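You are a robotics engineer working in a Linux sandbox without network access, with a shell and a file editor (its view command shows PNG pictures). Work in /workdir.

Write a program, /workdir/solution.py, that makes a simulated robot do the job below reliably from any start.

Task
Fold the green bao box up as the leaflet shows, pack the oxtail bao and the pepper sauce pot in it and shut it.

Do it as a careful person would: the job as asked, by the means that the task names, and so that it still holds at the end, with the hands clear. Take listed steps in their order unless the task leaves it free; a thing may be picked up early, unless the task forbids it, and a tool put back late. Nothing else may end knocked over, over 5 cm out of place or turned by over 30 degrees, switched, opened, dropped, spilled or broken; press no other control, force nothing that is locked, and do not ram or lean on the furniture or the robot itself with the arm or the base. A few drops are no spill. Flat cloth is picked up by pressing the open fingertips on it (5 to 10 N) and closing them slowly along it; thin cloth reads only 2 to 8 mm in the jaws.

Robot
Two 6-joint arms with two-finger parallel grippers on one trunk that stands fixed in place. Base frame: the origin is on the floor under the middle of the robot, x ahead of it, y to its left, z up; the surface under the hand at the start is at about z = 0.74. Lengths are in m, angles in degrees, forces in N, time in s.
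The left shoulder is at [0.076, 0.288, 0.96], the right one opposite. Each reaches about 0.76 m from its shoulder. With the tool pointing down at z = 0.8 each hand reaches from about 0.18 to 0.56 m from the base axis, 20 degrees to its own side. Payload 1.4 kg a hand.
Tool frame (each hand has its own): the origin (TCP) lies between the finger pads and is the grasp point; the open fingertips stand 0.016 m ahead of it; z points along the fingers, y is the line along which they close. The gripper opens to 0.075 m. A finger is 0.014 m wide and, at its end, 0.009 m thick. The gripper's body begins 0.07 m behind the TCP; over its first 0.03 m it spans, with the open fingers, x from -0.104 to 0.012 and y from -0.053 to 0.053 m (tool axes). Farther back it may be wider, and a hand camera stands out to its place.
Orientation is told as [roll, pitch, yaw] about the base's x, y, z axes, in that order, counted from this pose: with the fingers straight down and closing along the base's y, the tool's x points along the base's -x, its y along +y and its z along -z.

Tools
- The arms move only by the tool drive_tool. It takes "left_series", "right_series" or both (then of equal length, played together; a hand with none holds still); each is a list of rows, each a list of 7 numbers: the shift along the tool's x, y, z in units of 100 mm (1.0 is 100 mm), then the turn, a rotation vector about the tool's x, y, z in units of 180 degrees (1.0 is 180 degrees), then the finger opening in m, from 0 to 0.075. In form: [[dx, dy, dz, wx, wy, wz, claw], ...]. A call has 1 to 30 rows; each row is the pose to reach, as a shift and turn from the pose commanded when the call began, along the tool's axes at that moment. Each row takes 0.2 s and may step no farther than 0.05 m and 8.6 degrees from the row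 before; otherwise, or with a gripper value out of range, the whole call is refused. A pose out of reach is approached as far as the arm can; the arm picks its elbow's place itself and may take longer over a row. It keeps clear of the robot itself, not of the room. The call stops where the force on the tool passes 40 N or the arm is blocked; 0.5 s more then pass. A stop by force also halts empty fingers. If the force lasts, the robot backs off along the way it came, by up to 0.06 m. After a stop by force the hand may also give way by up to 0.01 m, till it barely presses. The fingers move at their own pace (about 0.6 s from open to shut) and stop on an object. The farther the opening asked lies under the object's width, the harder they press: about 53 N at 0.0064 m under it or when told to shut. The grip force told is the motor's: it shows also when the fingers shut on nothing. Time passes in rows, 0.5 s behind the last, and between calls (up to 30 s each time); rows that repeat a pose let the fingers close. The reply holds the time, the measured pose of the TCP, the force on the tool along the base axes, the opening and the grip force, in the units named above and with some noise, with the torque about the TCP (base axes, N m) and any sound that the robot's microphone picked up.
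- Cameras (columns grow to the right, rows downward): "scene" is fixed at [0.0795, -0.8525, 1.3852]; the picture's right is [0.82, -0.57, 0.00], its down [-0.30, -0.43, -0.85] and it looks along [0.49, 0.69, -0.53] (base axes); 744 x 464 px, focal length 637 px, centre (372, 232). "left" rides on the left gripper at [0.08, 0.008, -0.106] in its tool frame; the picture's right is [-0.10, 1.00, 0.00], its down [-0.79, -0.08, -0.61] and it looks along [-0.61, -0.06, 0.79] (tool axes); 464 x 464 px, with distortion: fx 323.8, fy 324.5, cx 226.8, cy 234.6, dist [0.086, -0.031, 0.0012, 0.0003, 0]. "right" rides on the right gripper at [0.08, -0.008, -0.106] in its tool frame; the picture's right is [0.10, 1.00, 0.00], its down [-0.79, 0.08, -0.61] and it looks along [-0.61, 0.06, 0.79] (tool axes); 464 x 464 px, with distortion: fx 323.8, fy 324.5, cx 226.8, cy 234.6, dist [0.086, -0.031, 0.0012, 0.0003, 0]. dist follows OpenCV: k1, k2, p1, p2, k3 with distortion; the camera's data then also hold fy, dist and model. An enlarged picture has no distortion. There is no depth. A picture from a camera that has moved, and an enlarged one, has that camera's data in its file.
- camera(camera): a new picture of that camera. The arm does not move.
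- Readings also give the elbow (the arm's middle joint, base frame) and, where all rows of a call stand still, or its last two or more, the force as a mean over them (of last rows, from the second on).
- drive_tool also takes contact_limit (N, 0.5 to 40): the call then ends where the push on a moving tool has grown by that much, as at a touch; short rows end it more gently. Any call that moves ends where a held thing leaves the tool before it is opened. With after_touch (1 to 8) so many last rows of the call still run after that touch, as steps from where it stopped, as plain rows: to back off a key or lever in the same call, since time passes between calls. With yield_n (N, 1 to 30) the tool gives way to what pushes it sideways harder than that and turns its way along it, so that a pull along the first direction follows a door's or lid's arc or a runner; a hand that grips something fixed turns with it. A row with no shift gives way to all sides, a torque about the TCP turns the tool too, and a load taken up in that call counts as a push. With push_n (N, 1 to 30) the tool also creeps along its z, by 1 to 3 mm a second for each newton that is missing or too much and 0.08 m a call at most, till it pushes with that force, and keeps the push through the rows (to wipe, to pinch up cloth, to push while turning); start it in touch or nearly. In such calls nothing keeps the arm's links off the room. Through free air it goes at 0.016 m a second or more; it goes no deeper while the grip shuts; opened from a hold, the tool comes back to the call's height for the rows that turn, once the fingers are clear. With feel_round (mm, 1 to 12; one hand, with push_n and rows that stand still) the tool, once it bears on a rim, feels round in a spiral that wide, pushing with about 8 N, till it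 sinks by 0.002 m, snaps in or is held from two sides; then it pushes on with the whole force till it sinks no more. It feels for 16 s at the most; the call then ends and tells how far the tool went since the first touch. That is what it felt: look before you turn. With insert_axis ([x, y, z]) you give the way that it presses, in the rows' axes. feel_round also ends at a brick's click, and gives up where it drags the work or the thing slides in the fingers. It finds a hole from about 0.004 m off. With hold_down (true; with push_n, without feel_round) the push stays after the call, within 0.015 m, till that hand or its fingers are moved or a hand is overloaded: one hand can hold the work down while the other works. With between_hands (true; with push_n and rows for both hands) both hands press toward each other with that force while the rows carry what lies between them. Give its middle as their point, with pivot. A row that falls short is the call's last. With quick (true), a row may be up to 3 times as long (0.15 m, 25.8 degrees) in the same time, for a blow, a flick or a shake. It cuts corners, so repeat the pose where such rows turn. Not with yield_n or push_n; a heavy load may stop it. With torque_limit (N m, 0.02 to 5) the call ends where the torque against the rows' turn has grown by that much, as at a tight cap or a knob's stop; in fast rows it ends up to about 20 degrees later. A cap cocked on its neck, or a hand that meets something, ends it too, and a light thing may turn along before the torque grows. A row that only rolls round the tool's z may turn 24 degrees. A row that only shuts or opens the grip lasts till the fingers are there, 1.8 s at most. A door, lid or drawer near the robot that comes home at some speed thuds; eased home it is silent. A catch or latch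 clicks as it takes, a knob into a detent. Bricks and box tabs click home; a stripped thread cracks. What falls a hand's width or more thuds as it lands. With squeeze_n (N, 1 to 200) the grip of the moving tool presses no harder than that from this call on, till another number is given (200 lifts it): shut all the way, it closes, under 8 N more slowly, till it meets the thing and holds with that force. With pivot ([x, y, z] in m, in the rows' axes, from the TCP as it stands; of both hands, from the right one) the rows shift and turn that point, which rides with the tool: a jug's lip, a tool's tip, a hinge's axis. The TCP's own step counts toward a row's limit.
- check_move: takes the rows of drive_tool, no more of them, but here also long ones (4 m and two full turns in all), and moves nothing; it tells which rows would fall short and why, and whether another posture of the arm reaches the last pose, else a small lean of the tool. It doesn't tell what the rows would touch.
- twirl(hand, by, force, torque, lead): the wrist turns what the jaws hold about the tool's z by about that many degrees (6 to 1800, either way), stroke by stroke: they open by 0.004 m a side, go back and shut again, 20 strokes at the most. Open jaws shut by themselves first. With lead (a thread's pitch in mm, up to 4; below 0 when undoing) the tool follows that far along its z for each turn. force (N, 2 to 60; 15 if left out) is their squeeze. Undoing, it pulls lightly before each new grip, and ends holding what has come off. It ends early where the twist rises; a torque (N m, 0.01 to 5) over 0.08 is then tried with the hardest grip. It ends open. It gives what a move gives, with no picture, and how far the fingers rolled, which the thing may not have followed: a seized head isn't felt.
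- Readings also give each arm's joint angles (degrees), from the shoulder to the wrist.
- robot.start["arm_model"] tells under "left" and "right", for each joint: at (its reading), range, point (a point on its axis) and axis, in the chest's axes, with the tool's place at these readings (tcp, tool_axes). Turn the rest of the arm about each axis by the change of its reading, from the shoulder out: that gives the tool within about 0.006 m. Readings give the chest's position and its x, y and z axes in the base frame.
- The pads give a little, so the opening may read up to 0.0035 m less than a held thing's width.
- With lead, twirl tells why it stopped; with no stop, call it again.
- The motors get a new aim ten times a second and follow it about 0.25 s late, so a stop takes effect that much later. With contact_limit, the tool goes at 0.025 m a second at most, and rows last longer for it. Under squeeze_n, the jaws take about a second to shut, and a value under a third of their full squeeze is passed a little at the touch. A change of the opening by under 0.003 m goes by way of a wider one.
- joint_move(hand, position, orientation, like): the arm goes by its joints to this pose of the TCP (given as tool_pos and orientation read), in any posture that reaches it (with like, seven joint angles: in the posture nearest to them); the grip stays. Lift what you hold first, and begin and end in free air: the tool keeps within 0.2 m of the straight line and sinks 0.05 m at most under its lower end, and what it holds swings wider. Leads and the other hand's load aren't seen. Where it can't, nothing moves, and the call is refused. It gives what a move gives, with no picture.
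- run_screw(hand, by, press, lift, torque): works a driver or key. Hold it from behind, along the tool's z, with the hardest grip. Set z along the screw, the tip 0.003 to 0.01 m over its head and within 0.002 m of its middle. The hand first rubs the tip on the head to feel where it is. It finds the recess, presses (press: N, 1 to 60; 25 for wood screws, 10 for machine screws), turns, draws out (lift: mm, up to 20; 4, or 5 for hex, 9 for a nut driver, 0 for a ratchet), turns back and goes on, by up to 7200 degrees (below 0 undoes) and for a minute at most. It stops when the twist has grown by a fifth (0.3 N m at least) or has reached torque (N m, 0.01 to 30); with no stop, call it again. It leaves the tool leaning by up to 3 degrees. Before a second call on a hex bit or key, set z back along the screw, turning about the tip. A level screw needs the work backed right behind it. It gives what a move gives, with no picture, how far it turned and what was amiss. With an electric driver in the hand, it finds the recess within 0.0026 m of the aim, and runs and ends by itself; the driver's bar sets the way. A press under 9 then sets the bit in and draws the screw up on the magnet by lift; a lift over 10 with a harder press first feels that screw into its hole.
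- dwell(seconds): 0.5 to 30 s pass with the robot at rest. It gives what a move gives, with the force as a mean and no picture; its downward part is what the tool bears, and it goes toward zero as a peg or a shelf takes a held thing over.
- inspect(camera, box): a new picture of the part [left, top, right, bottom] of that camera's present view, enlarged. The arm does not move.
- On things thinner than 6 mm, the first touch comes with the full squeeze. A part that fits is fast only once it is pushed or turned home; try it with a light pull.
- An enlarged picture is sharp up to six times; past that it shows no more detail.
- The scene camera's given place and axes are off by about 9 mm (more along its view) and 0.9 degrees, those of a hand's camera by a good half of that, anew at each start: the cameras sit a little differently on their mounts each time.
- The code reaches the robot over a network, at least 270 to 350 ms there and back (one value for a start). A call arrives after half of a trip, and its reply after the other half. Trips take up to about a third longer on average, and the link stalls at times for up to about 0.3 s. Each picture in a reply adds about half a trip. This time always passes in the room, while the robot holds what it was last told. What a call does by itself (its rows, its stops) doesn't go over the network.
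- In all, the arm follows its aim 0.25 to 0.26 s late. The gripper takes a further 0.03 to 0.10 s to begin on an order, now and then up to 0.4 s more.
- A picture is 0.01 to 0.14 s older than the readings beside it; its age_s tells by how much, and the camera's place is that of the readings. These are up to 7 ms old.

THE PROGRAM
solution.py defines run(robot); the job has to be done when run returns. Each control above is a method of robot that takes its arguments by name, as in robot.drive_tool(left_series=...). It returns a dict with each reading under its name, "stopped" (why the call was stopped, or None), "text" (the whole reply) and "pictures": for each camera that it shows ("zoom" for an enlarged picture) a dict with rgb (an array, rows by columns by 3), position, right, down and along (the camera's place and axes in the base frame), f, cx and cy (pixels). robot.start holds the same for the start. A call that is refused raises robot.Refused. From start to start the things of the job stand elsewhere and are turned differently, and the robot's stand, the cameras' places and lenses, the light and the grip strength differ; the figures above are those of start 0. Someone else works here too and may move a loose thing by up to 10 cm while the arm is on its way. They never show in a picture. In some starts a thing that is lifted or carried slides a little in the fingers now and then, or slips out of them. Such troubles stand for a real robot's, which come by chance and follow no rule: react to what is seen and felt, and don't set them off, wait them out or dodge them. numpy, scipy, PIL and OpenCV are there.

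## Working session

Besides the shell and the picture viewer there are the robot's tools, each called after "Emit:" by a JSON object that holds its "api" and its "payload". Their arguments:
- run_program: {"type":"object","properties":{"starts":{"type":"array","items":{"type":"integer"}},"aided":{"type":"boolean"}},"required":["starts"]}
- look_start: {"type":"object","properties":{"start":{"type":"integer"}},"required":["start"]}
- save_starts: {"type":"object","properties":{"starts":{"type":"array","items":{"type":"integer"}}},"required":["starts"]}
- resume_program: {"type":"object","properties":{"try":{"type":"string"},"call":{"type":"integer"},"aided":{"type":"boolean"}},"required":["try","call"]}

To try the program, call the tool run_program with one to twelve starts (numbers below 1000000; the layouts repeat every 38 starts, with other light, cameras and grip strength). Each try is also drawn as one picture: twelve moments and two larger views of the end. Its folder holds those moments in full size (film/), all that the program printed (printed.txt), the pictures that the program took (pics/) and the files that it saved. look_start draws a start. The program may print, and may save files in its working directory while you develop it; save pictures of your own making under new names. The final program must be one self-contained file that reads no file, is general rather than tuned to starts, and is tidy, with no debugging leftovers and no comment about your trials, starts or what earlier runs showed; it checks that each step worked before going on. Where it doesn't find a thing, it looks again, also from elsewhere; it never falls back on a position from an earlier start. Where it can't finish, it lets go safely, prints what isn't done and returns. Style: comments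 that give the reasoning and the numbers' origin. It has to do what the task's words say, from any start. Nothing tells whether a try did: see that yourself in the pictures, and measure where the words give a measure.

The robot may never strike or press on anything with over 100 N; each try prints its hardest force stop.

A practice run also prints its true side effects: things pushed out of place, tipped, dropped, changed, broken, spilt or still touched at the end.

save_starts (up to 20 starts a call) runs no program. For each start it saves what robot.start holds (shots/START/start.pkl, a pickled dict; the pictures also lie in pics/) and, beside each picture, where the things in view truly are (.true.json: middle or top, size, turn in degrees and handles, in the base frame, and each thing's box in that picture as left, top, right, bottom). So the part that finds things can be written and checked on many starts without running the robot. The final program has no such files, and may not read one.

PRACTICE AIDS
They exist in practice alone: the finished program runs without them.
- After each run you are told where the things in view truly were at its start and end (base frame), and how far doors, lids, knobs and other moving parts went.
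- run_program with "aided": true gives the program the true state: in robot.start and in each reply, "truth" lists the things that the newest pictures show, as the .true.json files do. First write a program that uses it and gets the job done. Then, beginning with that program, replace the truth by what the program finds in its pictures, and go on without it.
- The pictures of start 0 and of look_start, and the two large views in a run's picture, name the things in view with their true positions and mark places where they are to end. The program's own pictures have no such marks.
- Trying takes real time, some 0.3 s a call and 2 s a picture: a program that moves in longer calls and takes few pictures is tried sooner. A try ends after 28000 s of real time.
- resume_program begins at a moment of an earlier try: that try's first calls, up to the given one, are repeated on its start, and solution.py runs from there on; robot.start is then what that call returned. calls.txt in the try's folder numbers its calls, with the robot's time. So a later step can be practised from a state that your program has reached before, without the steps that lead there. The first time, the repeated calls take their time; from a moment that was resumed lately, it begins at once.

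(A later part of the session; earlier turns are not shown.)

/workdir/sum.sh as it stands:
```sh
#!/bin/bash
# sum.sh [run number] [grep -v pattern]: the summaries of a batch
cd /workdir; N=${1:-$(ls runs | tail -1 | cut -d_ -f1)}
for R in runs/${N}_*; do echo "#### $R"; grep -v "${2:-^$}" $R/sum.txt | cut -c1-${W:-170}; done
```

Emit:
{"api": "run_program", "payload": {"starts": [38,40,41,43,45,46,49,50], "aided": true}}

```text
start 38: the program ran to its end; ended at 1127 s after 494 calls; force stops 0; side effects: none; picture: runs/083_start38/film.png
truly, at the start (base frame, m): green bao box middle [0.37, -0.074, 0.741], turned -84.0 degrees; oxtail bao middle [0.436, 0.278, 0.761], turned 51.0 degrees; green bao box inside top [0.374, -0.074, 0.742], turned -84.0 degrees; pepper sauce pot middle [0.504, -0.331, 0.756], turned -177.0 degrees; green bao box left front ear middle [0.272, 0.029, 0.741], turned to -0.0 degrees (shut 90.0, open 0.0); green bao box left outer wall middle [0.358, 0.049, 0.741], turned to -0.0 degrees (shut 90.0, open 0.0); green bao box left wall top middle [0.354, 0.085, 0.741], turned to 0.0 degrees (shut 90.0, open 0.0); green bao box left inner wall middle [0.351, 0.12, 0.741], turned to 0.0 degrees (shut 90.0, open 0.0); green bao box front wall middle [0.282, -0.083, 0.741], turned to 0.0 degrees (shut 90.0, open 0.0); green bao box left back ear middle [0.446, 0.047, 0.741], turned to 0.0 degrees (shut 90.0, open 0.0); green bao box back wall middle [0.46, -0.065, 0.741], turned to -0.0 degrees (shut 90.0, open 0.0); green bao box right inner wall middle [0.39, -0.269, 0.741], turned to 0.0 degrees (shut 90.0, open 0.0); green bao box right front ear middle [0.294, -0.196, 0.741], turned to -0.0 degrees (shut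 90.0, open 0.0); green bao box right wall top middle [0.387, -0.234, 0.741], turned to 0.0 degrees (shut 90.0, open 0.0); green bao box left lid wing middle [0.537, 0.051, 0.741], turned to 0.0 degrees (shut 90.0, open 0.0); green bao box right outer wall middle [0.383, -0.198, 0.741], turned to -0.0 degrees (shut 90.0, open 0.0)
truly, at the end (base frame, m): green bao box middle [0.42, 0.009, 0.741], turned -92.0 degrees; green bao box left wall top middle [0.422, 0.098, 0.808], turned to 85.0 degrees (shut 90.0, open 0.0); green bao box right wall top middle [0.417, -0.08, 0.808], turned to 87.4 degrees (shut 90.0, open 0.0); green bao box left outer wall middle [0.422, 0.1, 0.775], turned to 89.6 degrees (shut 90.0, open 0.0); green bao box left lid wing middle [0.425, 0.091, 0.781], turned to 90.3 degrees (shut 90.0, open 0.0); green bao box left inner wall middle [0.422, 0.095, 0.775], turned to 94.4 degrees (shut 90.0, open 0.0); green bao box right outer wall middle [0.417, -0.082, 0.775], turned to 89.6 degrees (shut 90.0, open 0.0); green bao box right front ear middle [0.386, -0.079, 0.773], turned to 89.5 degrees (shut 90.0, open 0.0); green bao box right lid wing middle [0.42, -0.074, 0.781], turned to 89.2 degrees (shut 90.0, open 0.0); green bao box right inner wall middle [0.417, -0.077, 0.775], turned to 91.9 degrees (shut 90.0, open 0.0); green bao box lid middle [0.422, 0.009, 0.806], turned to 93.3 degrees (shut 90.0, open 0.0); green bao box front wall middle [0.364, 0.011, 0.774], turned to 89.7 degrees (shut 90.0, open 0.0); green bao box tuck flap middle [0.367, 0.011, 0.773], turned to 86.2 degrees (shut 90.0, open 0.0); green bao box back wall middle [0.476, 0.007, 0.775], turned to 88.9 degrees (shut 90.0, open 0.0); leaflet middle [0.767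, -0.345, 0.873], turned -86.0 degrees
truly, parts that move: green bao box left front ear turns from 90 (shut) to 0 (open) degrees: -0 at the start, -9.4 to 166.3 on the way, 89.5 at the end; green bao box left outer wall turns from 90 (shut) to 0 (open) degrees: -0 at the start, -0.6 to 90.4 on the way, 89.6 at the end; green bao box left wall top turns from 90 (shut) to 0 (open) degrees: 0 at the start, -0.5 to 87.6 on the way, 85 at the end; green bao box left inner wall turns from 90 (shut) to 0 (open) degrees: 0 at the start, 0 to 134.5 on the way, 94.4 at the end; green bao box front wall turns from 90 (shut) to 0 (open) degrees: 0 at the start, 0 to 145.5 on the way, 89.7 at the end; green bao box left back ear turns from 90 (shut) to 0 (open) degrees: 0 at the start, -14.2 to 164.6 on the way, 89.5 at the end; green bao box back wall turns from 90 (shut) to 0 (open) degrees: -0 at the start, -0 to 147.5 on the way, 88.9 at the end; green bao box right inner wall turns from 90 (shut) to 0 (open) degrees: 0 at the start, 0 to 108.6 on the way, 91.9 at the end

start 40: the program ran to its end; ended at 274 s after 222 calls; force stops 0; side effects: none; picture: runs/083_start40/film.png
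truly, at the start (base frame, m): green bao box middle [0.45, 0.201, 0.741], turned -93.0 degrees; oxtail bao middle [0.306, 0.426, 0.761], turned -159.0 degrees; green bao box inside top [0.454, 0.2, 0.742], turned -93.0 degrees; pepper sauce pot middle [0.203, -0.131, 0.756], turned -67.0 degrees; green bao box left front ear middle [0.369, 0.319, 0.741], turned to -0.0 degrees (shut 90.0, open 0.0); green bao box right front ear middle [0.356, 0.093, 0.741], turned to -0.0 degrees (shut 90.0, open 0.0); green bao box front wall middle [0.361, 0.206, 0.741], turned to 0.0 degrees (shut 90.0, open 0.0); green bao box left outer wall middle [0.457, 0.325, 0.741], turned to -0.0 degrees (shut 90.0, open 0.0); green bao box left wall top middle [0.459, 0.361, 0.741], turned to 0.0 degrees (shut 90.0, open 0.0); green bao box left inner wall middle [0.461, 0.396, 0.741], turned to 0.0 degrees (shut 90.0, open 0.0); green bao box right inner wall middle [0.439, 0.005, 0.741], turned to 0.0 degrees (shut 90.0, open 0.0); green bao box right wall top middle [0.441, 0.041, 0.741], turned to 0.0 degrees (shut 90.0, open 0.0); green bao box right outer wall middle [0.443, 0.076, 0.741], turned to -0.0 degrees (shut 90.0, open 0.0); green bao box left back ear middle [0.545, 0.309, 0.741], turned to 0.0 degrees (shut 90.0, open 0.0); green bao box right back ear middle [0.532, 0.083, 0.741], turned to 0.0 degrees (shut 90.0, open 0.0); green bao box back wall middle [0.54, 0.196, 0.741], turned to -0.0 degrees (shut 90.0, open 0.0)
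truly, at the end (base frame, m): green bao box middle [0.45, 0.201, 0.741], turned -93.0 degrees; oxtail bao middle [0.404, 0.5, 0.761], turned 177.0 degrees; green bao box inside top [0.454, 0.2, 0.742], turned -93.0 degrees; pepper sauce pot middle [0.203, -0.131, 0.756], turned -67.0 degrees; green bao box front wall middle [0.361, 0.206, 0.741], turned to 0.0 degrees (shut 90.0, open 0.0); green bao box left front ear middle [0.369, 0.319, 0.741], turned to -0.0 degrees (shut 90.0, open 0.0); green bao box left outer wall middle [0.457, 0.325, 0.741], turned to -0.0 degrees (shut 90.0, open 0.0); green bao box right front ear middle [0.356, 0.093, 0.741], turned to -0.0 degrees (shut 90.0, open 0.0); green bao box left wall top middle [0.459, 0.361, 0.741], turned to 0.0 degrees (shut 90.0, open 0.0); green bao box back wall middle [0.54, 0.196, 0.741], turned to -0.0 degrees (shut 90.0, open 0.0); green bao box right outer wall middle [0.443, 0.076, 0.741], turned to -0.0 degrees (shut 90.0, open 0.0); green bao box left back ear middle [0.545, 0.309, 0.741], turned to 0.0 degrees (shut 90.0, open 0.0); green bao box left inner wall middle [0.461, 0.396, 0.741], turned to 0.0 degrees (shut 90.0, open 0.0); green bao box right wall top middle [0.441, 0.041, 0.741], turned to 0.0 degrees (shut 90.0, open 0.0); green bao box right back ear middle [0.532, 0.083, 0.741], turned to 0.0 degrees (shut 90.0, open 0.0); green bao box right inner wall middle [0.439, 0.005, 0.741], turned to 0.0 degrees (shut 90.0, open 0.0)
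truly, parts that move: green bao box left front ear turns from 90 (shut) to 0 (open) degrees: -0 at the start, -0 to -0 on the way, -0 at the end; green bao box right front ear turns from 90 (shut) to 0 (open) degrees: -0 at the start, -0 to -0 on the way, -0 at the end; green bao box front wall turns from 90 (shut) to 0 (open) degrees: 0 at the start, 0 to 0 on the way, 0 at the end; green bao box left outer wall turns from 90 (shut) to 0 (open) degrees: -0 at the start, -0 to -0 on the way, -0 at the end; green bao box left wall top turns from 90 (shut) to 0 (open) degrees: 0 at the start, 0 to 0 on the way, 0 at the end; green bao box left inner wall turns from 90 (shut) to 0 (open) degrees: 0 at the start, 0 to 0 on the way, 0 at the end; green bao box right inner wall turns from 90 (shut) to 0 (open) degrees: 0 at the start, 0 to 0 on the way, 0 at the end; green bao box right wall top turns from 90 (shut) to 0 (open) degrees: 0 at the start, 0 to 0 on the way, 0 at the end

start 41: the program ran to its end; ended at 1315 s after 539 calls; force stops 0; side effects: none; picture: runs/083_start41/film.png
truly, at the start (base frame, m): green bao box middle [0.442, 0.118, 0.741], turned -141.0 degrees; oxtail bao middle [0.327, 0.333, 0.761], turned 0.0 degrees; green bao box inside top [0.445, 0.115, 0.742], turned -141.0 degrees; pepper sauce pot middle [0.503, -0.383, 0.756], turned -145.0 degrees; green bao box front wall middle [0.386, 0.187, 0.741], turned to 0.0 degrees (shut 90.0, open 0.0); green bao box right front ear middle [0.299, 0.115, 0.741], turned to -0.0 degrees (shut 90.0, open 0.0); green bao box left front ear middle [0.475, 0.258, 0.741], turned to -0.0 degrees (shut 90.0, open 0.0); green bao box right outer wall middle [0.346,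 0.04, 0.741], turned to -0.0 degrees (shut 90.0, open 0.0); green bao box right wall top middle [0.318, 0.017, 0.741], turned to 0.0 degrees (shut 90.0, open 0.0); green bao box left outer wall middle [0.539, 0.196, 0.741], turned to -0.0 degrees (shut 90.0, open 0.0); green bao box right inner wall middle [0.29, -0.005, 0.741], turned to 0.0 degrees (shut 90.0, open 0.0); green bao box back wall middle [0.499, 0.048, 0.741], turned to -0.0 degrees (shut 90.0, open 0.0); green bao box left wall top middle [0.567, 0.219, 0.741], turned to 0.0 degrees (shut 90.0, open 0.0); green bao box right back ear middle [0.409, -0.022, 0.741], turned to 0.0 degrees (shut 90.0, open 0.0); square curry jar middle [0.505, -0.72, 0.79], turned -98.0 degrees; green bao box left inner wall middle [0.595, 0.241, 0.741], turned to 0.0 degrees (shut 90.0, open 0.0)
truly, at the end (base frame, m): green bao box middle [0.418, 0.01, 0.741], turned -86.0 degrees; green bao box right wall top middle [0.424, -0.078, 0.808], turned to 88.7 degrees (shut 90.0, open 0.0); green bao box left wall top middle [0.412, 0.099, 0.808], turned to 84.3 degrees (shut 90.0, open 0.0); green bao box right front ear middle [0.393, -0.08, 0.773], turned to 89.5 degrees (shut 90.0, open 0.0); green bao box right outer wall middle [0.425, -0.081, 0.775], turned to 89.6 degrees (shut 90.0, open 0.0); green bao box right lid wing middle [0.425, -0.072, 0.781], turned to 89.6 degrees (shut 90.0, open 0.0); green bao box right inner wall middle [0.424, -0.075, 0.775], turned to 90.7 degrees (shut 90.0, open 0.0); green bao box left outer wall middle [0.412, 0.101, 0.775], turned to 89.6 degrees (shut 90.0, open 0.0); green bao box left lid wing middle [0.414, 0.092, 0.781], turned to 90.8 degrees (shut 90.0, open 0.0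); green bao box left front ear middle [0.381, 0.096, 0.773], turned to 89.5 degrees (shut 90.0, open 0.0); green bao box left inner wall middle [0.412, 0.096, 0.776], turned to 95.1 degrees (shut 90.0, open 0.0); green bao box lid middle [0.419, 0.01, 0.806], turned to 92.2 degrees (shut 90.0, open 0.0); green bao box front wall middle [0.362, 0.006, 0.774], turned to 89.8 degrees (shut 90.0, open 0.0); green bao box tuck flap middle [0.365, 0.006, 0.773], turned to 87.3 degrees (shut 90.0, open 0.0); green bao box back wall middle [0.474, 0.014, 0.775], turned to 89.9 degrees (shut 90.0, open 0.0); leaflet middle [0.799, -0.198, 0.873], turned -87.0 degrees
truly, parts that move: green bao box front wall turns from 90 (shut) to 0 (open) degrees: 0 at the start, 0 to 145.4 on the way, 89.8 at the end; green bao box right front ear turns from 90 (shut) to 0 (open) degrees: -0 at the start, -9.2 to 170 on the way, 89.5 at the end; green bao box left front ear turns from 90 (shut) to 0 (open) degrees: -0 at the start, -9.2 to 164.2 on the way, 89.5 at the end; green bao box right outer wall turns from 90 (shut) to 0 (open) degrees: -0 at the start, -0 to 89.8 on the way, 89.6 at the end; green bao box right wall top turns from 90 (shut) to 0 (open) degrees: 0 at the start, -0.7 to 95.9 on the way, 88.7 at the end; green bao box left outer wall turns from 90 (shut) to 0 (open) degrees: -0 at the start, -0.8 to 90.4 on the way, 89.6 at the end; green bao box right inner wall turns from 90 (shut) to 0 (open) degrees: 0 at the start, 0 to 108.8 on the way, 90.7 at the end; green bao box back wall turns from 90 (shut) to 0 (open) degrees: -0 at the start, -0 to 146.3 on the way, 89.9 at the end

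start 43: the program ran to its end; ended at 1107 s after 479 calls; force stops 0; side effects: none; picture: runs/083_start43/film.png
truly, at the start (base frame, m): green bao box middle [0.39, 0.144, 0.741], turned -82.0 degrees; oxtail bao middle [0.566, 0.375, 0.761], turned -70.0 degrees; green bao box inside top [0.394, 0.144, 0.742], turned -82.0 degrees; pepper sauce pot middle [0.378, -0.193, 0.756], turned -102.0 degrees; green bao box right front ear middle [0.319, 0.019, 0.741], turned to -0.0 degrees (shut 90.0, open 0.0); green bao box right wall top middle [0.413, -0.015, 0.741], turned to 0.0 degrees (shut 90.0, open 0.0); green bao box right inner wall middle [0.418, -0.05, 0.741], turned to 0.0 degrees (shut 90.0, open 0.0); green bao box right outer wall middle [0.408, 0.021, 0.741], turned to -0.0 degrees (shut 90.0, open 0.0); green bao box front wall middle [0.302, 0.131, 0.741], turned to 0.0 degrees (shut 90.0, open 0.0); green bao box right back ear middle [0.493, 0.044, 0.741], turned to 0.0 degrees (shut 90.0, open 0.0); green bao box left front ear middle [0.287, 0.244, 0.741], turned to -0.0 degrees (shut 90.0, open 0.0); green bao box left inner wall middle [0.362, 0.338, 0.741], turned to 0.0 degrees (shut 90.0, open 0.0); green bao box back wall middle [0.479, 0.157, 0.741], turned to -0.0 degrees (shut 90.0, open 0.0); green bao box left wall top middle [0.367, 0.303, 0.741], turned to 0.0 degrees (shut 90.0, open 0.0); green bao box left outer wall middle [0.372, 0.267, 0.741], turned to -0.0 degrees (shut 90.0, open 0.0); green bao box right lid wing middle [0.582, 0.063, 0.741], turned to 0.0 degrees (shut 90.0, open 0.0)
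truly, at the end (base frame, m): green bao box middle [0.417, 0.005, 0.741], turned -89.0 degrees; green bao box left wall top middle [0.415, 0.094, 0.808], turned to 87.5 degrees (shut 90.0, open 0.0); green bao box right wall top middle [0.419, -0.084, 0.808], turned to 87.8 degrees (shut 90.0, open 0.0); green bao box left outer wall middle [0.415, 0.096, 0.775], turned to 89.6 degrees (shut 90.0, open 0.0); green bao box left front ear middle [0.384, 0.093, 0.773], turned to 89.5 degrees (shut 90.0, open 0.0); green bao box left lid wing middle [0.417, 0.087, 0.781], turned to 90.8 degrees (shut 90.0, open 0.0); green bao box left inner wall middle [0.415, 0.091, 0.775], turned to 91.9 degrees (shut 90.0, open 0.0); green bao box right outer wall middle [0.419, -0.086, 0.775], turned to 89.6 degrees (shut 90.0, open 0.0); green bao box right lid wing middle [0.421, -0.078, 0.781], turned to 89.2 degrees (shut 90.0, open 0.0); green bao box right inner wall middle [0.419, -0.081, 0.775], turned to 91.5 degrees (shut 90.0, open 0.0); green bao box lid middle [0.419, 0.005, 0.806], turned to 92.5 degrees (shut 90.0, open 0.0); green bao box front wall middle [0.361, 0.003, 0.774], turned to 89.6 degrees (shut 90.0, open 0.0); green bao box tuck flap middle [0.364, 0.004, 0.773], turned to 87.0 degrees (shut 90.0, open 0.0); green bao box back wall middle [0.473, 0.006, 0.775], turned to 89.6 degrees (shut 90.0, open 0.0); leaflet middle [0.797, -0.219, 0.873], turned -90.0 degrees
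truly, parts that move: green bao box right front ear turns from 90 (shut) to 0 (open) degrees: -0 at the start, -7.5 to 163.1 on the way, 89.5 at the end; green bao box right wall top turns from 90 (shut) to 0 (open) degrees: 0 at the start, -0.7 to 97.4 on the way, 87.8 at the end; green bao box right inner wall turns from 90 (shut) to 0 (open) degrees: 0 at the start, -0.2 to 107.3 on the way, 91.5 at the end; green bao box right outer wall turns from 90 (shut) to 0 (open) degrees: -0 at the start, -2.6 to 89.8 on the way, 89.6 at the end; green bao box front wall turns from 90 (shut) to 0 (open) degrees: 0 at the start, 0 to 144.5 on the way, 89.6 at the end; green bao box right back ear turns from 90 (shut) to 0 (open) degrees: 0 at the start, -18.3 to 163.3 on the way, 89.5 at the end; green bao box left front ear turns from 90 (shut) to 0 (open) degrees: -0 at the start, -7.5 to 163.5 on the way, 89.5 at the end; green bao box left inner wall turns from 90 (shut) to 0 (open) degrees: 0 at the start, 0 to 104 on the way, 91.9 at the end

start 45: the program ran to its end; ended at 1154 s after 481 calls; force stops 0; side effects: none; picture: runs/083_start45/film.png
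truly, at the start (base frame, m): green bao box middle [0.461, 0.032, 0.741], turned -50.0 degrees; oxtail bao middle [0.371, 0.298, 0.761], turned -170.0 degrees; green bao box inside top [0.464, 0.034, 0.742], turned -50.0 degrees; pepper sauce pot middle [0.402, -0.215, 0.756], turned -87.0 degrees; green bao box left inner wall middle [0.335, 0.181, 0.741], turned to 0.0 degrees (shut 90.0, open 0.0); green bao box left wall top middle [0.357, 0.154, 0.741], turned to 0.0 degrees (shut 90.0, open 0.0); square curry jar middle [0.455, -0.77, 0.79], turned -98.0 degrees; square allspice jar middle [0.545, -0.72, 0.79], turned -82.0 degrees; green bao box left back ear middle [0.455, 0.175, 0.741], turned to 0.0 degrees (shut 90.0, open 0.0)
truly, at the end (base frame, m): green bao box middle [0.416, -0.002, 0.741], turned -90.0 degrees; green bao box left wall top middle [0.416, 0.086, 0.808], turned to 85.1 degrees (shut 90.0, open 0.0); green bao box right wall top middle [0.416, -0.091, 0.808], turned to 88.4 degrees (shut 90.0, open 0.0); green bao box left outer wall middle [0.416, 0.089, 0.775], turned to 89.6 degrees (shut 90.0, open 0.0); green bao box right outer wall middle [0.416, -0.094, 0.775], turned to 89.6 degrees (shut 90.0, open 0.0); green bao box left lid wing middle [0.418, 0.08, 0.781], turned to 89.8 degrees (shut 90.0, open 0.0); green bao box right lid wing middle [0.419, -0.085, 0.781], turned to 89.2 degrees (shut 90.0, open 0.0); green bao box left inner wall middle [0.416, 0.083, 0.775], turned to 94.2 degrees (shut 90.0, open 0.0); green bao box right inner wall middle [0.416, -0.088, 0.775], turned to 91.0 degrees (shut 90.0, open 0.0); green bao box lid middle [0.418, -0.002, 0.806], turned to 93.4 degrees (shut 90.0, open 0.0); green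 bao box front wall middle [0.36, -0.003, 0.774], turned to 90.1 degrees (shut 90.0, open 0.0); green bao box tuck flap middle [0.363, -0.003, 0.773], turned to 86.1 degrees (shut 90.0, open 0.0); green bao box back wall middle [0.472, -0.002, 0.775], turned to 88.8 degrees (shut 90.0, open 0.0); leaflet middle [0.754, -0.265, 0.873], turned -96.0 degrees
truly, parts that move: green bao box left inner wall turns from 90 (shut) to 0 (open) degrees: 0 at the start, 0 to 134.2 on the way, 94.2 at the end; green bao box left wall top turns from 90 (shut) to 0 (open) degrees: 0 at the start, -0.5 to 87.9 on the way, 85.1 at the end; green bao box left back ear turns from 90 (shut) to 0 (open) degrees: 0 at the start, -12.7 to 162.8 on the way, 89.5 at the end; green bao box left front ear turns from 90 (shut) to 0 (open) degrees: -0 at the start, -6.4 to 164.7 on the way, 89.5 at the end; green bao box left outer wall turns from 90 (shut) to 0 (open) degrees: -0 at the start, -0.7 to 90.4 on the way, 89.6 at the end; green bao box front wall turns from 90 (shut) to 0 (open) degrees: 0 at the start, 0 to 143.8 on the way, 90.1 at the end; green bao box back wall turns from 90 (shut) to 0 (open) degrees: -0 at the start, -0 to 146.7 on the way, 88.8 at the end; green bao box left lid wing turns from 90 (shut) to 0 (open) degrees: 0 at the start, -38.5 to 165.4 on the way, 89.8 at the end

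start 46: the program ran to its end; ended at 1173 s after 506 calls; force stops 0; side effects: none; picture: runs/083_start46/film.png
truly, at the start (base frame, m): green bao box middle [0.428, -0.002, 0.741], turned -147.0 degrees; oxtail bao middle [0.485, 0.289, 0.761], turned -54.0 degrees; pepper sauce pot middle [0.416, -0.32, 0.756], turned -165.0 degrees; green bao box right wall top middle [0.293, -0.088, 0.741], turned to 0.0 degrees (shut 90.0, open 0.0); green bao box right inner wall middle [0.264, -0.107, 0.741], turned to -0.0 degrees (shut 90.0, open 0.0); green bao box right outer wall middle [0.323, -0.069, 0.741], turned to -0.0 degrees (shut 90.0, open 0.0); green bao box right back ear middle [0.38, -0.137, 0.741], turned to 0.0 degrees (shut 90.0, open 0.0); green bao box front wall middle [0.381, 0.073, 0.741], turned to 0.0 degrees (shut 90.0, open 0.0); green bao box right front ear middle [0.286, 0.011, 0.741], turned to -0.0 degrees (shut 90.0, open 0.0); green bao box right lid wing middle [0.434, -0.211, 0.741], turned to 0.0 degrees (shut 90.0, open 0.0); green bao box left front ear middle [0.477, 0.133, 0.741], turned to -0.0 degrees (shut 90.0, open 0.0); green bao box back wall middle [0.477, -0.078, 0.741], turned to -0.0 degrees (shut 90.0, open 0.0); green bao box lid middle [0.524, -0.152, 0.741], turned to -0.0 degrees (shut 90.0, open 0.0); green bao box left outer wall middle [0.533, 0.065, 0.741], turned to -0.0 degrees (shut 90.0, open 0.0); green bao box left wall top middle [0.564, 0.084, 0.741], turned to 0.0 degrees (shut 90.0, open 0.0); green bao box tuck flap middle [0.57, -0.224, 0.741], turned to -0.0 degrees (shut 90.0, open 0.0)
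truly, at the end (base frame, m): green bao box middle [0.411, 0.008, 0.741], turned -90.0 degrees; oxtail bao middle [0.38, 0.4, 0.761], turned -60.0 degrees; green bao box inside top [0.415, 0.008, 0.742], turned -90.0 degrees; pepper sauce pot middle [0.373, -0.4, 0.756], turned -165.0 degrees; green bao box right lid wing middle [0.473, -0.1, 0.864], turned to -0.7 degrees (shut 90.0, open 0.0); green bao box left lid wing middle [0.472, 0.116, 0.864], turned to -2.5 degrees (shut 90.0, open 0.0); green bao box right wall top middle [0.412, -0.081, 0.808], turned to 89.1 degrees (shut 90.0, open 0.0); green bao box left wall top middle [0.411, 0.096, 0.808], turned to 85.0 degrees (shut 90.0, open 0.0); green bao box right outer wall middle [0.412, -0.083, 0.775], turned to 89.6 degrees (shut 90.0, open 0.0); green bao box right front ear middle [0.378, -0.081, 0.775], turned to 89.5 degrees (shut 90.0, open 0.0); green bao box right inner wall middle [0.412, -0.079, 0.775], turned to 91.1 degrees (shut 90.0, open 0.0); green bao box left outer wall middle [0.411, 0.099, 0.775], turned to 89.6 degrees (shut 90.0, open 0.0); green bao box left front ear middle [0.377, 0.096, 0.775], turned to 89.5 degrees (shut 90.0, open 0.0); green bao box left inner wall middle [0.411, 0.094, 0.775], turned to 94.3 degrees (shut 90.0, open 0.0); green bao box right back ear middle [0.444, -0.081, 0.774], turned to 89.5 degrees (shut 90.0, open 0.0); green bao box left back ear middle [0.443, 0.096, 0.774], turned to 89.5 degrees (shut 90.0, open 0.0)
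truly, parts that move: green bao box right wall top turns from 90 (shut) to 0 (open) degrees: 0 at the start, -0.7 to 98.9 on the way, 89.1 at the end; green bao box right inner wall turns from 90 (shut) to 0 (open) degrees: -0 at the start, -0.4 to 107.5 on the way, 91.1 at the end; green bao box right outer wall turns from 90 (shut) to 0 (open) degrees: -0 at the start, -2.6 to 89.8 on the way, 89.6 at the end; green bao box right back ear turns from 90 (shut) to 0 (open) degrees: 0 at the start, -16.7 to 163.4 on the way, 89.5 at the end; green bao box front wall turns from 90 (shut) to 0 (open) degrees: 0 at the start, -0.6 to 145.3 on the way, 85.2 at the end; green bao box right front ear turns from 90 (shut) to 0 (open) degrees: -0 at the start, -9.1 to 163.6 on the way, 89.5 at the end; green bao box right lid wing turns from 90 (shut) to 0 (open) degrees: 0 at the start, -0.9 to 0.3 on the way, -0.7 at the end; green bao box left front ear turns from 90 (shut) to 0 (open) degrees: -0 at the start, -9.1 to 166.3 on the way, 89.5 at the end

start 49: the program ran to its end; ended at 1119 s after 486 calls; force stops 0; side effects: none; picture: runs/083_start49/film.png
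truly, at the start (base frame, m): green bao box middle [0.453, -0.028, 0.741], turned -79.0 degrees; oxtail bao middle [0.588, 0.203, 0.761], turned 63.0 degrees; green bao box inside top [0.456, -0.027, 0.742], turned -79.0 degrees; pepper sauce pot middle [0.563, -0.352, 0.756], turned 124.0 degrees; green bao box left inner wall middle [0.414, 0.164, 0.741], turned to 0.0 degrees (shut 90.0, open 0.0); green bao box right inner wall middle [0.491, -0.22, 0.741], turned to 0.0 degrees (shut 90.0, open 0.0); green bao box left wall top middle [0.421, 0.129, 0.741], turned to 0.0 degrees (shut 90.0, open 0.0); green bao box right front ear middle [0.389, -0.156, 0.741], turned to -0.0 degrees (shut 90.0, open 0.0)
truly, at the end (base frame, m): green bao box left wall top middle [0.401, 0.097, 0.808], turned to 86.1 degrees (shut 90.0, open 0.0); green bao box right wall top middle [0.413, -0.08, 0.808], turned to 88.3 degrees (shut 90.0, open 0.0); green bao box left outer wall middle [0.401, 0.1, 0.775], turned to 89.6 degrees (shut 90.0, open 0.0); green bao box left lid wing middle [0.404, 0.091, 0.781], turned to 90.9 degrees (shut 90.0, open 0.0); green bao box left inner wall middle [0.402, 0.095, 0.775], turned to 93.3 degrees (shut 90.0, open 0.0); green bao box right outer wall middle [0.413, -0.082, 0.775], turned to 89.6 degrees (shut 90.0, open 0.0); green bao box right lid wing middle [0.415, -0.074, 0.781], turned to 89.3 degrees (shut 90.0, open 0.0); green bao box right inner wall middle [0.413, -0.077, 0.775], turned to 91.1 degrees (shut 90.0, open 0.0); green bao box lid middle [0.41, 0.009, 0.806], turned to 92.8 degrees (shut 90.0, open 0.0); green bao box tuck flap middle [0.354, 0.005, 0.774], turned to 86.7 degrees (shut 90.0, open 0.0); green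 bao box front wall middle [0.351, 0.005, 0.774], turned to 90.0 degrees (shut 90.0, open 0.0); green bao box back wall middle [0.464, 0.012, 0.775], turned to 88.8 degrees (shut 90.0, open 0.0); leaflet middle [0.767, -0.369, 0.873], turned -79.0 degrees
truly, parts that move: green bao box left inner wall turns from 90 (shut) to 0 (open) degrees: 0 at the start, 0 to 137 on the way, 93.3 at the end; green bao box right inner wall turns from 90 (shut) to 0 (open) degrees: 0 at the start, 0 to 107.1 on the way, 91.1 at the end; green bao box left wall top turns from 90 (shut) to 0 (open) degrees: 0 at the start, -0.6 to 88.1 on the way, 86.1 at the end; green bao box right front ear turns from 90 (shut) to 0 (open) degrees: -0 at the start, -8.9 to 163.5 on the way, 89.5 at the end; green bao box left front ear turns from 90 (shut) to 0 (open) degrees: -0 at the start, -8.9 to 163 on the way, 89.5 at the end; green bao box front wall turns from 90 (shut) to 0 (open) degrees: 0 at the start, 0 to 145.2 on the way, 90 at the end; green bao box left outer wall turns from 90 (shut) to 0 (open) degrees: -0 at the start, -0.8 to 90.4 on the way, 89.6 at the end; green bao box left back ear turns from 90 (shut) to 0 (open) degrees: 0 at the start, -15.2 to 163.8 on the way, 89.5 at the end

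start 50: the program ran to its end; ended at 1234 s after 526 calls; force stops 0; side effects: none; picture: runs/083_start50/film.png
truly, at the start (base frame, m): green bao box middle [0.316, 0.012, 0.741], turned -78.0 degrees; oxtail bao middle [0.438, 0.339, 0.761], turned -153.0 degrees; green bao box inside top [0.32, 0.013, 0.742], turned -78.0 degrees; pepper sauce pot middle [0.258, -0.293, 0.756], turned -5.0 degrees; green bao box right front ear middle [0.254, -0.117, 0.741], turned to -0.0 degrees (shut 90.0, open 0.0); green bao box right outer wall middle [0.342, -0.11, 0.741], turned to -0.0 degrees (shut 90.0, open 0.0); green bao box front wall middle [0.229, -0.007, 0.741], turned to 0.0 degrees (shut 90.0, open 0.0); green bao box right wall top middle [0.35, -0.145, 0.741], turned to 0.0 degrees (shut 90.0, open 0.0); green bao box right inner wall middle [0.357, -0.179, 0.741], turned to 0.0 degrees (shut 90.0, open 0.0); green bao box right back ear middle [0.426, -0.08, 0.741], turned to 0.0 degrees (shut 90.0, open 0.0); green bao box back wall middle [0.404, 0.031, 0.741], turned to -0.0 degrees (shut 90.0, open 0.0); green bao box left front ear middle [0.207, 0.104, 0.741], turned to -0.0 degrees (shut 90.0, open 0.0); green bao box left outer wall middle [0.29, 0.134, 0.741], turned to -0.0 degrees (shut 90.0, open 0.0); green bao box right lid wing middle [0.514, -0.056, 0.741], turned to 0.0 degrees (shut 90.0, open 0.0); green bao box left back ear middle [0.379, 0.141, 0.741], turned to 0.0 degrees (shut 90.0, open 0.0); green bao box left inner wall middle [0.275, 0.203, 0.741], turned to 0.0 degrees (shut 90.0, open 0.0)
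truly, at the end (base frame, m): green bao box middle [0.429, 0.013, 0.741], turned -88.0 degrees; green bao box right wall top middle [0.433, -0.076, 0.808], turned to 88.1 degrees (shut 90.0, open 0.0); green bao box left wall top middle [0.425, 0.102, 0.808], turned to 85.1 degrees (shut 90.0, open 0.0); green bao box right outer wall middle [0.433, -0.078, 0.775], turned to 89.6 degrees (shut 90.0, open 0.0); green bao box left outer wall middle [0.425, 0.104, 0.775], turned to 89.6 degrees (shut 90.0, open 0.0); green bao box right lid wing middle [0.434, -0.07, 0.781], turned to 89.7 degrees (shut 90.0, open 0.0); green bao box right inner wall middle [0.432, -0.073, 0.775], turned to 91.3 degrees (shut 90.0, open 0.0); green bao box left lid wing middle [0.428, 0.096, 0.781], turned to 89.2 degrees (shut 90.0, open 0.0); green bao box left inner wall middle [0.426, 0.099, 0.775], turned to 94.2 degrees (shut 90.0, open 0.0); green bao box lid middle [0.431, 0.013, 0.806], turned to 92.9 degrees (shut 90.0, open 0.0); green bao box front wall middle [0.373, 0.011, 0.774], turned to 90.7 degrees (shut 90.0, open 0.0); green bao box tuck flap middle [0.376, 0.011, 0.773], turned to 86.6 degrees (shut 90.0, open 0.0); green bao box back wall middle [0.485, 0.015, 0.775], turned to 89.3 degrees (shut 90.0, open 0.0); leaflet middle [0.729, -0.259, 0.873], turned -91.0 degrees
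truly, parts that move: green bao box right front ear turns from 90 (shut) to 0 (open) degrees: -0 at the start, -6.9 to 163.9 on the way, 89.5 at the end; green bao box right outer wall turns from 90 (shut) to 0 (open) degrees: -0 at the start, -2.2 to 90.3 on the way, 89.6 at the end; green bao box front wall turns from 90 (shut) to 0 (open) degrees: 0 at the start, 0 to 144.2 on the way, 90.7 at the end; green bao box right wall top turns from 90 (shut) to 0 (open) degrees: 0 at the start, -0.7 to 95.2 on the way, 88.1 at the end; green bao box right inner wall turns from 90 (shut) to 0 (open) degrees: 0 at the start, 0 to 106.9 on the way, 91.3 at the end; green bao box right back ear turns from 90 (shut) to 0 (open) degrees: 0 at the start, -14.2 to 163.4 on the way, 89.5 at the end; green bao box back wall turns from 90 (shut) to 0 (open) degrees: -0 at the start, -0 to 147.5 on the way, 89.3 at the end; green bao box left front ear turns from 90 (shut) to 0 (open) degrees: -0 at the start, -6.9 to 162.7 on the way, 89.5 at the end
```

```bash
cd /workdir; ls runs | tail -12; W=150 ./sum.sh 083 "STAGE\|calib\|find_blank" | head -150
```

```text
082_start10
082_start15
082_start18
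082_start19
083_start38
083_start40
083_start41
083_start43
083_start45
083_start46
083_start49
083_start50
#### runs/083_start38
#42 survey 18 (371,-78,5.8) true (370,-74,6.0) scene fix [0.03, 1.239]
#43   item bao (435,274,48.0) 0.54 true (438,274,50.8)
#79   see (370,-77,5.8) ro=-2 ri=4 q93 | err 1.8 0.1 TRUE ri:0 6s
#79 drag  t=139 real=219
#89   see (379,17,15.1) rfe=-2 ro=1 ri=-0 q94 | err 2.0 0.1
#131 survey 17 (379,17,15.1) true (380,21,15.0) scene fix [0.03, 1.259]
#135   see (379,17,15.1)  q95 | err 0.3 0.3
#135 raise_back  t=262 real=433
#149   see (380,17,15.2) lw=23 q94 | err 0.5 0.2
#149 raise_back  t=297 real=491
#170   see (383,19,14.6) back=41 lw=-1 ro=-2 ri=3 rw=2 q88 | err 0.7 0.2
#170 overfold_back  t=345 real=596
#183   see (383,18,14.6) back=84 ro=1 ri=-2 rw=-0 q93 | err 1.3 0.2
#183 drag  t=386 real=670
#191   see (404,3,2.7) back=79 li=4 lw=-2 ro=-2 ri=3 q92 | err 0.2 0.3 TRUE li:0 6s
#191 overfold_front  t=409 real=721
#206   see (406,3,3.3) front=34 lfe=1 li=1 rfe=2 ro=0 ri=-0 q94 | err 0.6 0.4
#206 overfold_front  t=445 real=778
#217   see (406,2,3.3) front=83 rfe=-1 q92 | err 0.2 0.3
#217 fold_ears right t=476 real=823
#223   see (405,3,3.3) li=-4 ro=-2 ri=5 q92 | err 0.9 0.2 TRUE li:0 ri:0
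#234   see (405,3,3.2) back=59 rbe=88 ri=2 q91 | err 0.7 0.0 TRUE li:0
#242   see (406,4,4.0) rfe=91 ri=5 q91 | err 0.7 0.3 TRUE li:0 ri:0
#248   see (407,4,4.1) lo=0 li=1 ro=0 ri=-1 q89 | err 0.6 0.1
#248 fold_ears left t=550 real=1009
#254   see (409,4,3.6) rbe=86 ri=-3 q93 | err 0.9 0.2
#265   see (410,5,3.7) back=64 lbe=88 q95 | err 0.8 0.4 TRUE ri:0
#273   see (411,4,3.2) lfe=90 q95 | err 0.8 0.1 TRUE ri:0
#279   see (412,5,2.8) front=86 rbe=88 ro=1 ri=-1 q95 | err 0.8 0.2
#279 fold_side left t=618 real=1131
#285   see (412,5,2.8)  q90 | err 0.5 0.5
#296   see (412,4,2.8) lt=6 li=23 q91 | err 1.0 0.1
#305   see (414,6,2.3) lo=34 lt=8 li=28 ro=-2 ri=3 q94 | err 0.7 0.2
#313   see (413,6,2.5) back=88 lid=-1 tuck=-2 ro=3 ri=-1 rw=-3 q93 | err 0.6 0.5
#322     lock_side:1488 None {'heard': 'click, click'}
#330   see (415,8,2.4) lo=90 lt=87 li=93 rfe=91 ri=-4 rw=-0 q88 | err 0.9 0.2 TRUE ri:0
#330 fold_side right t=754 real=1366
#336   see (414,7,2.5) ri=-1 q92 | err 1.0 0.2
#347   see (415,6,2.6) ro=-2 rt=6 ri=23 q88 | err 1.1 0.1 TRUE ri:18
#356   see (416,5,3.1) front=82 ro=36 q85 | err 1.1 0.4 TRUE ri:20
#359   see (417,5,3.1) front=86 q84 | err 0.8 0.1 TRUE ri:20
#367     lock_side:1488 None {'heard': 'click, click'}
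#375   see (420,3,3.4) ro=89 rt=87 ri=93 q82 | err 0.4 0.2
#398   see (416,3,4.3)  q81 | err 1.0 0.5
#418   see (414,3,2.9)  q82 | err 0.5 0.4 6s
#418 slide  t=947 real=1786
#429   see (412,-0,-1.0) front=90 q79 | err 0.6 0.2
#429 fold_lid_flaps left t=971 real=1830
#435   see (427,3,-1.2) lid=4 tuck=44 q80 | err 0.1 0.6 TRUE tuck:40
#443   see (422,2,-1.5) lid=-1 tuck=47 lw=90 q76 | err 1.2 0.1 TRUE tuck:42
#448   see (422,2,-1.4)  q80 | err 0.9 0.0
#448 slide  t=1022 real=1942
#458   see (411,4,-0.9) lid=-2 q82 | err 0.9 0.1
#458 fold_lid_flaps right t=1043 real=1981
#463   see (415,4,-1.0)  q80 | err 1.1 0.1 TRUE tuck:43
#471   see (418,5,-0.8) back=91 lid=-4 rw=92 q80 | err 1.2 0.1 TRUE lid:1 tuck:42
#476   see (419,6,-0.8)  q80 | err 0.6 0.0
#476 shut_lid  t=1088 real=2072
#494   see (419,5,-1.8) front=92 lid=90 tuck=88 q77 | err 0.6 0.3
#494 DONE t=1125 real=2139 cpu=193
#### runs/083_start40
#36 survey 15 (449,199,-2.9) true (450,201,-3.7) scene fix [0.024, 0.548]
#87     pick_up:1606 None {'right hand out of reach, approached as far as the arm can': "row 1 (row 1: the arm would meet the robot's body; short by 0
#88     pick_up:1606 None {'right hand out of reach, approached as far as the arm can': "row 1 (row 1: the arm would meet the robot's body; short by 0
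#88   RETREAT Stopped('a pose was out of reach')
#89     retreat:671 None {'right hand out of reach, approached as far as the arm can': 'row 10 (row 10: joint 6 at its end (1 is at the shoulder); sho
#93   item sauce pot (580,-316,0.0) 0.348 true (206,-136,-66.2)
#95   item sauce pot (586,-306,0.0) 0.351 true (206,-136,-66.2)
#97   item sauce pot (592,-174,0.0) 0.33 true (206,-136,-66.2)
#99   item sauce pot (199,-144,0.0) 0.963 true (206,-136,-66.2)
#118   item sauce pot (205,-138,0.0) 0.31 true (206,-136,-66.2)
#118   RETREAT Stopped('the item is no longer there')
#140   item sauce pot (207,-136,0.0) 0.342 true (206,-136,-66.2)
#140   RETREAT Stopped('the item is no longer there')
#144   item sauce pot (579,-315,0.0) 0.342 true (206,-136,-66.2)
#146   item sauce pot (585,-308,0.0) 0.358 true (206,-136,-66.2)
#148   item sauce pot (592,-174,0.0) 0.326 true (206,-136,-66.2)
#150   item sauce pot (199,-146,0.0) 0.962 true (206,-136,-66.2)
#169   item sauce pot (205,-138,0.0) 0.276 true (206,-136,-66.2)
#169   RETREAT Stopped('the item is no longer there')
#191   item sauce pot (207,-136,0.0) 0.326 true (206,-136,-66.2)
#191   RETREAT Stopped('the item is no longer there')
#195   item sauce pot (580,-316,0.0) 0.333 true (206,-136,-66.2)
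#197   item sauce pot (585,-304,0.0) 0.34 true (206,-136,-66.2)
#199   item sauce pot (602,-180,0.0) 0.318 true (206,-136,-66.2)
#201   item sauce pot (199,-146,0.0) 0.963 true (206,-136,-66.2)
#220   item sauce pot (205,-138,0.0) 0.263 true (206,-136,-66.2)
#220   RETREAT Stopped('the item is no longer there')
#222 FAILED Failure('the sauce pot could not be moved out of the way') t=274 real=444
#222   RETREAT Failure('the sauce pot could not be moved out of the way')
#### runs/083_start41
#40 survey 16 (447,111,-53.0) true (442,118,-51.0) scene fix [0.02, 1.785]
#44   item bao (328,326,8.0) 0.578 true (339,329,-2.0)
#47   item bao (328,324,8.0) 0.534 true (339,329,-2.0)
#61   item sauce pot (495,-400,0.0) 0.971 true (490,-392,-147.0)
#64   item sauce pot (493,-400,0.0) 0.949 true (490,-392,-147.0)
#73   item sauce pot (373,-413,0.0) 0.97 true (368,-400,-148.0)
#77   see (446,108,-53.0) li=3 lw=3 rfe=-3 rbe=-3 ro=-2 q91 | err 2.5 0.1 7s
#77 drag  t=134 real=215
#86   see (353,126,-23.5) lfe=-0 ro=-0 ri=-4 q88 | err 4.3 0.1 TRUE li:0 ri:0 7s
#86 drag  t=164 real=277
#97   see (351,123,1.6) lo=2 li=-3 ro=-2 ri=1 q89 | err 4.1 0.5 TRUE lw:0 8s
#97 drag  t=196 real=347
#108   see (360,28,10.5) lid=2 tuck=-3 lbe=-1 lo=-1 li=0 lw=-2 rfe=-9 rbe=-6 ro=2 rw=-4 q83 | err 1.8 0.1 TRUE rfe:0 rbe:0 6s
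#108 drag  t=230 real=421
#116   see (374,17,13.6) rbe=-1 rw=-2 q87 | err 1.5 0.0 TRUE rfe:0 18s
#158 survey 17 (373,16,13.8) true (371,23,16.0) scene fix [0.018, 1.602]
#162   see (373,14,13.8) li=3 rfe=-3 ro=-2 ri=4 q89 | err 2.0 0.3 TRUE lbe:0 ri:0 6s
#162 raise_back  t=366 real=655
#176   see (374,13,13.7) lbe=-7 lw=19 ro=2 ri=-2 q86 | err 3.0 0.3 TRUE lbe:0 lw:23
#176 raise_back  t=404 real=724
#197   see (371,14,15.3) back=38 tuck=1 lbe=-1 lw=-5 rbe=-4 ro=9 ri=-5 rw=1 q79 | err 2.1 0.3 TRUE rfe:1 ri:0 7s
#197 overfold_back  t=452 real=807
#210   see (368,15,16.0) back=83 ro=4 ri=-2 q83 | err 1.0 0.5
#210 drag  t=494 real=870
#221   see (405,5,5.9) back=77 q90 | err 0.9 0.4 TRUE rfe:1
#221 drag  t=527 real=930
#230   see (406,0,1.0) li=2 q89 | err 1.4 0.4 TRUE rfe:1
#230 overfold_front  t=551 real=973
#245   see (408,-1,1.5) front=33 lfe=-0 li=4 rfe=-0 q88 | err 1.5 0.5
#245 overfold_front  t=584 real=1035
#256   see (409,-1,1.7) front=84 li=1 rfe=-2 q90 | err 1.0 0.1
#256 fold_ears right t=616 real=1072
#262   see (409,-1,2.1)  q82 | err 1.3 0.3
#273   see (410,-2,1.9) back=59 lo=0 li=-2 rbe=89 q84 | err 1.0 0.4
#281   see (412,-1,3.3) lo=-2 li=3 rfe=89 ro=6 rw=0 q83 | err 2.1 0.4
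#287   see (414,0,3.6)  q90 | err 0.7 0.4 TRUE ri:0
#287 fold_ears left t=690 real=1217
#293   see (418,1,3.5) rfe=85 q92 | err 0.8 0.4 TRUE rfe:88 ri:0
#304   see (418,1,3.5) back=58 lbe=85 q96 | err 1.1 0.3 TRUE li:0 rfe:88 ri:0
#312   see (419,1,3.0) lfe=89 q95 | err 1.6 0.1 TRUE li:0 rfe:88 ri:0
#318   see (422,3,2.9) rfe=90 q94 | err 0.6 0.3 TRUE ri:0
#318 drag  t=765 real=1365
#329   see (429,3,0.8) back=63 q92 | err 0.3 0.4 TRUE ri:0
#329 drag  t=796 real=1424
#338   see (407,-1,-0.4)  q89 | err 1.2 0.1
#338 fold_side left t=821 real=1477
#344   see (407,1,-0.4) rfe=84 rbe=84 q91 | err 1.3 0.1 TRUE rfe:88 rbe:88 ro:0 ri:0
#355   see (406,1,-0.5) lt=6 li=25 rfe=81 ri=-0 q89 | err 1.4 0.4 TRUE rfe:88 ro:0
#364   see (409,2,-1.0) lo=37 li=27 rbe=82 q85 | err 1.6 0.3 TRUE rfe:88 rbe:88
#372   see (409,2,-1.9) back=89 lid=1 tuck=-3 lo=33 rbe=85 ro=9 ri=-3 rw=-3 q88 | err 0.6 0.2 TRUE rfe:90 rbe:90 ro:3
#380     lock_side:1488 None {'heard': 'click, click'}
#388   see (410,1,-1.8) tuck=0 lbe=90 lo=91 lt=86 li=92 rfe=90 ro=7 rw=-0 q81 | err 0.6 0.4
#388 fold_side right t=954 real=1804
#394   see (410,-2,-1.7) tuck=-2 lw=-6 rbe=91 rw=-2 q85 | err 2.4 0.5 9s
#405   see (410,-1,-1.4) rt=4 ri=14 q85 | err 1.8 0.7 TRUE ri:10 8s
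#414   see (413,-2,0.7) ro=32 rt=6 ri=24 q77 | err 2.3 0.6 TRUE rt:14 ri:11 6s
#417   see (414,-5,1.1) rfe=94 rbe=93 q75 | err 4.9 0.7 TRUE rt:14 ri:11
#425     lock_side:1488 None {'heard': 'click, click'}
```

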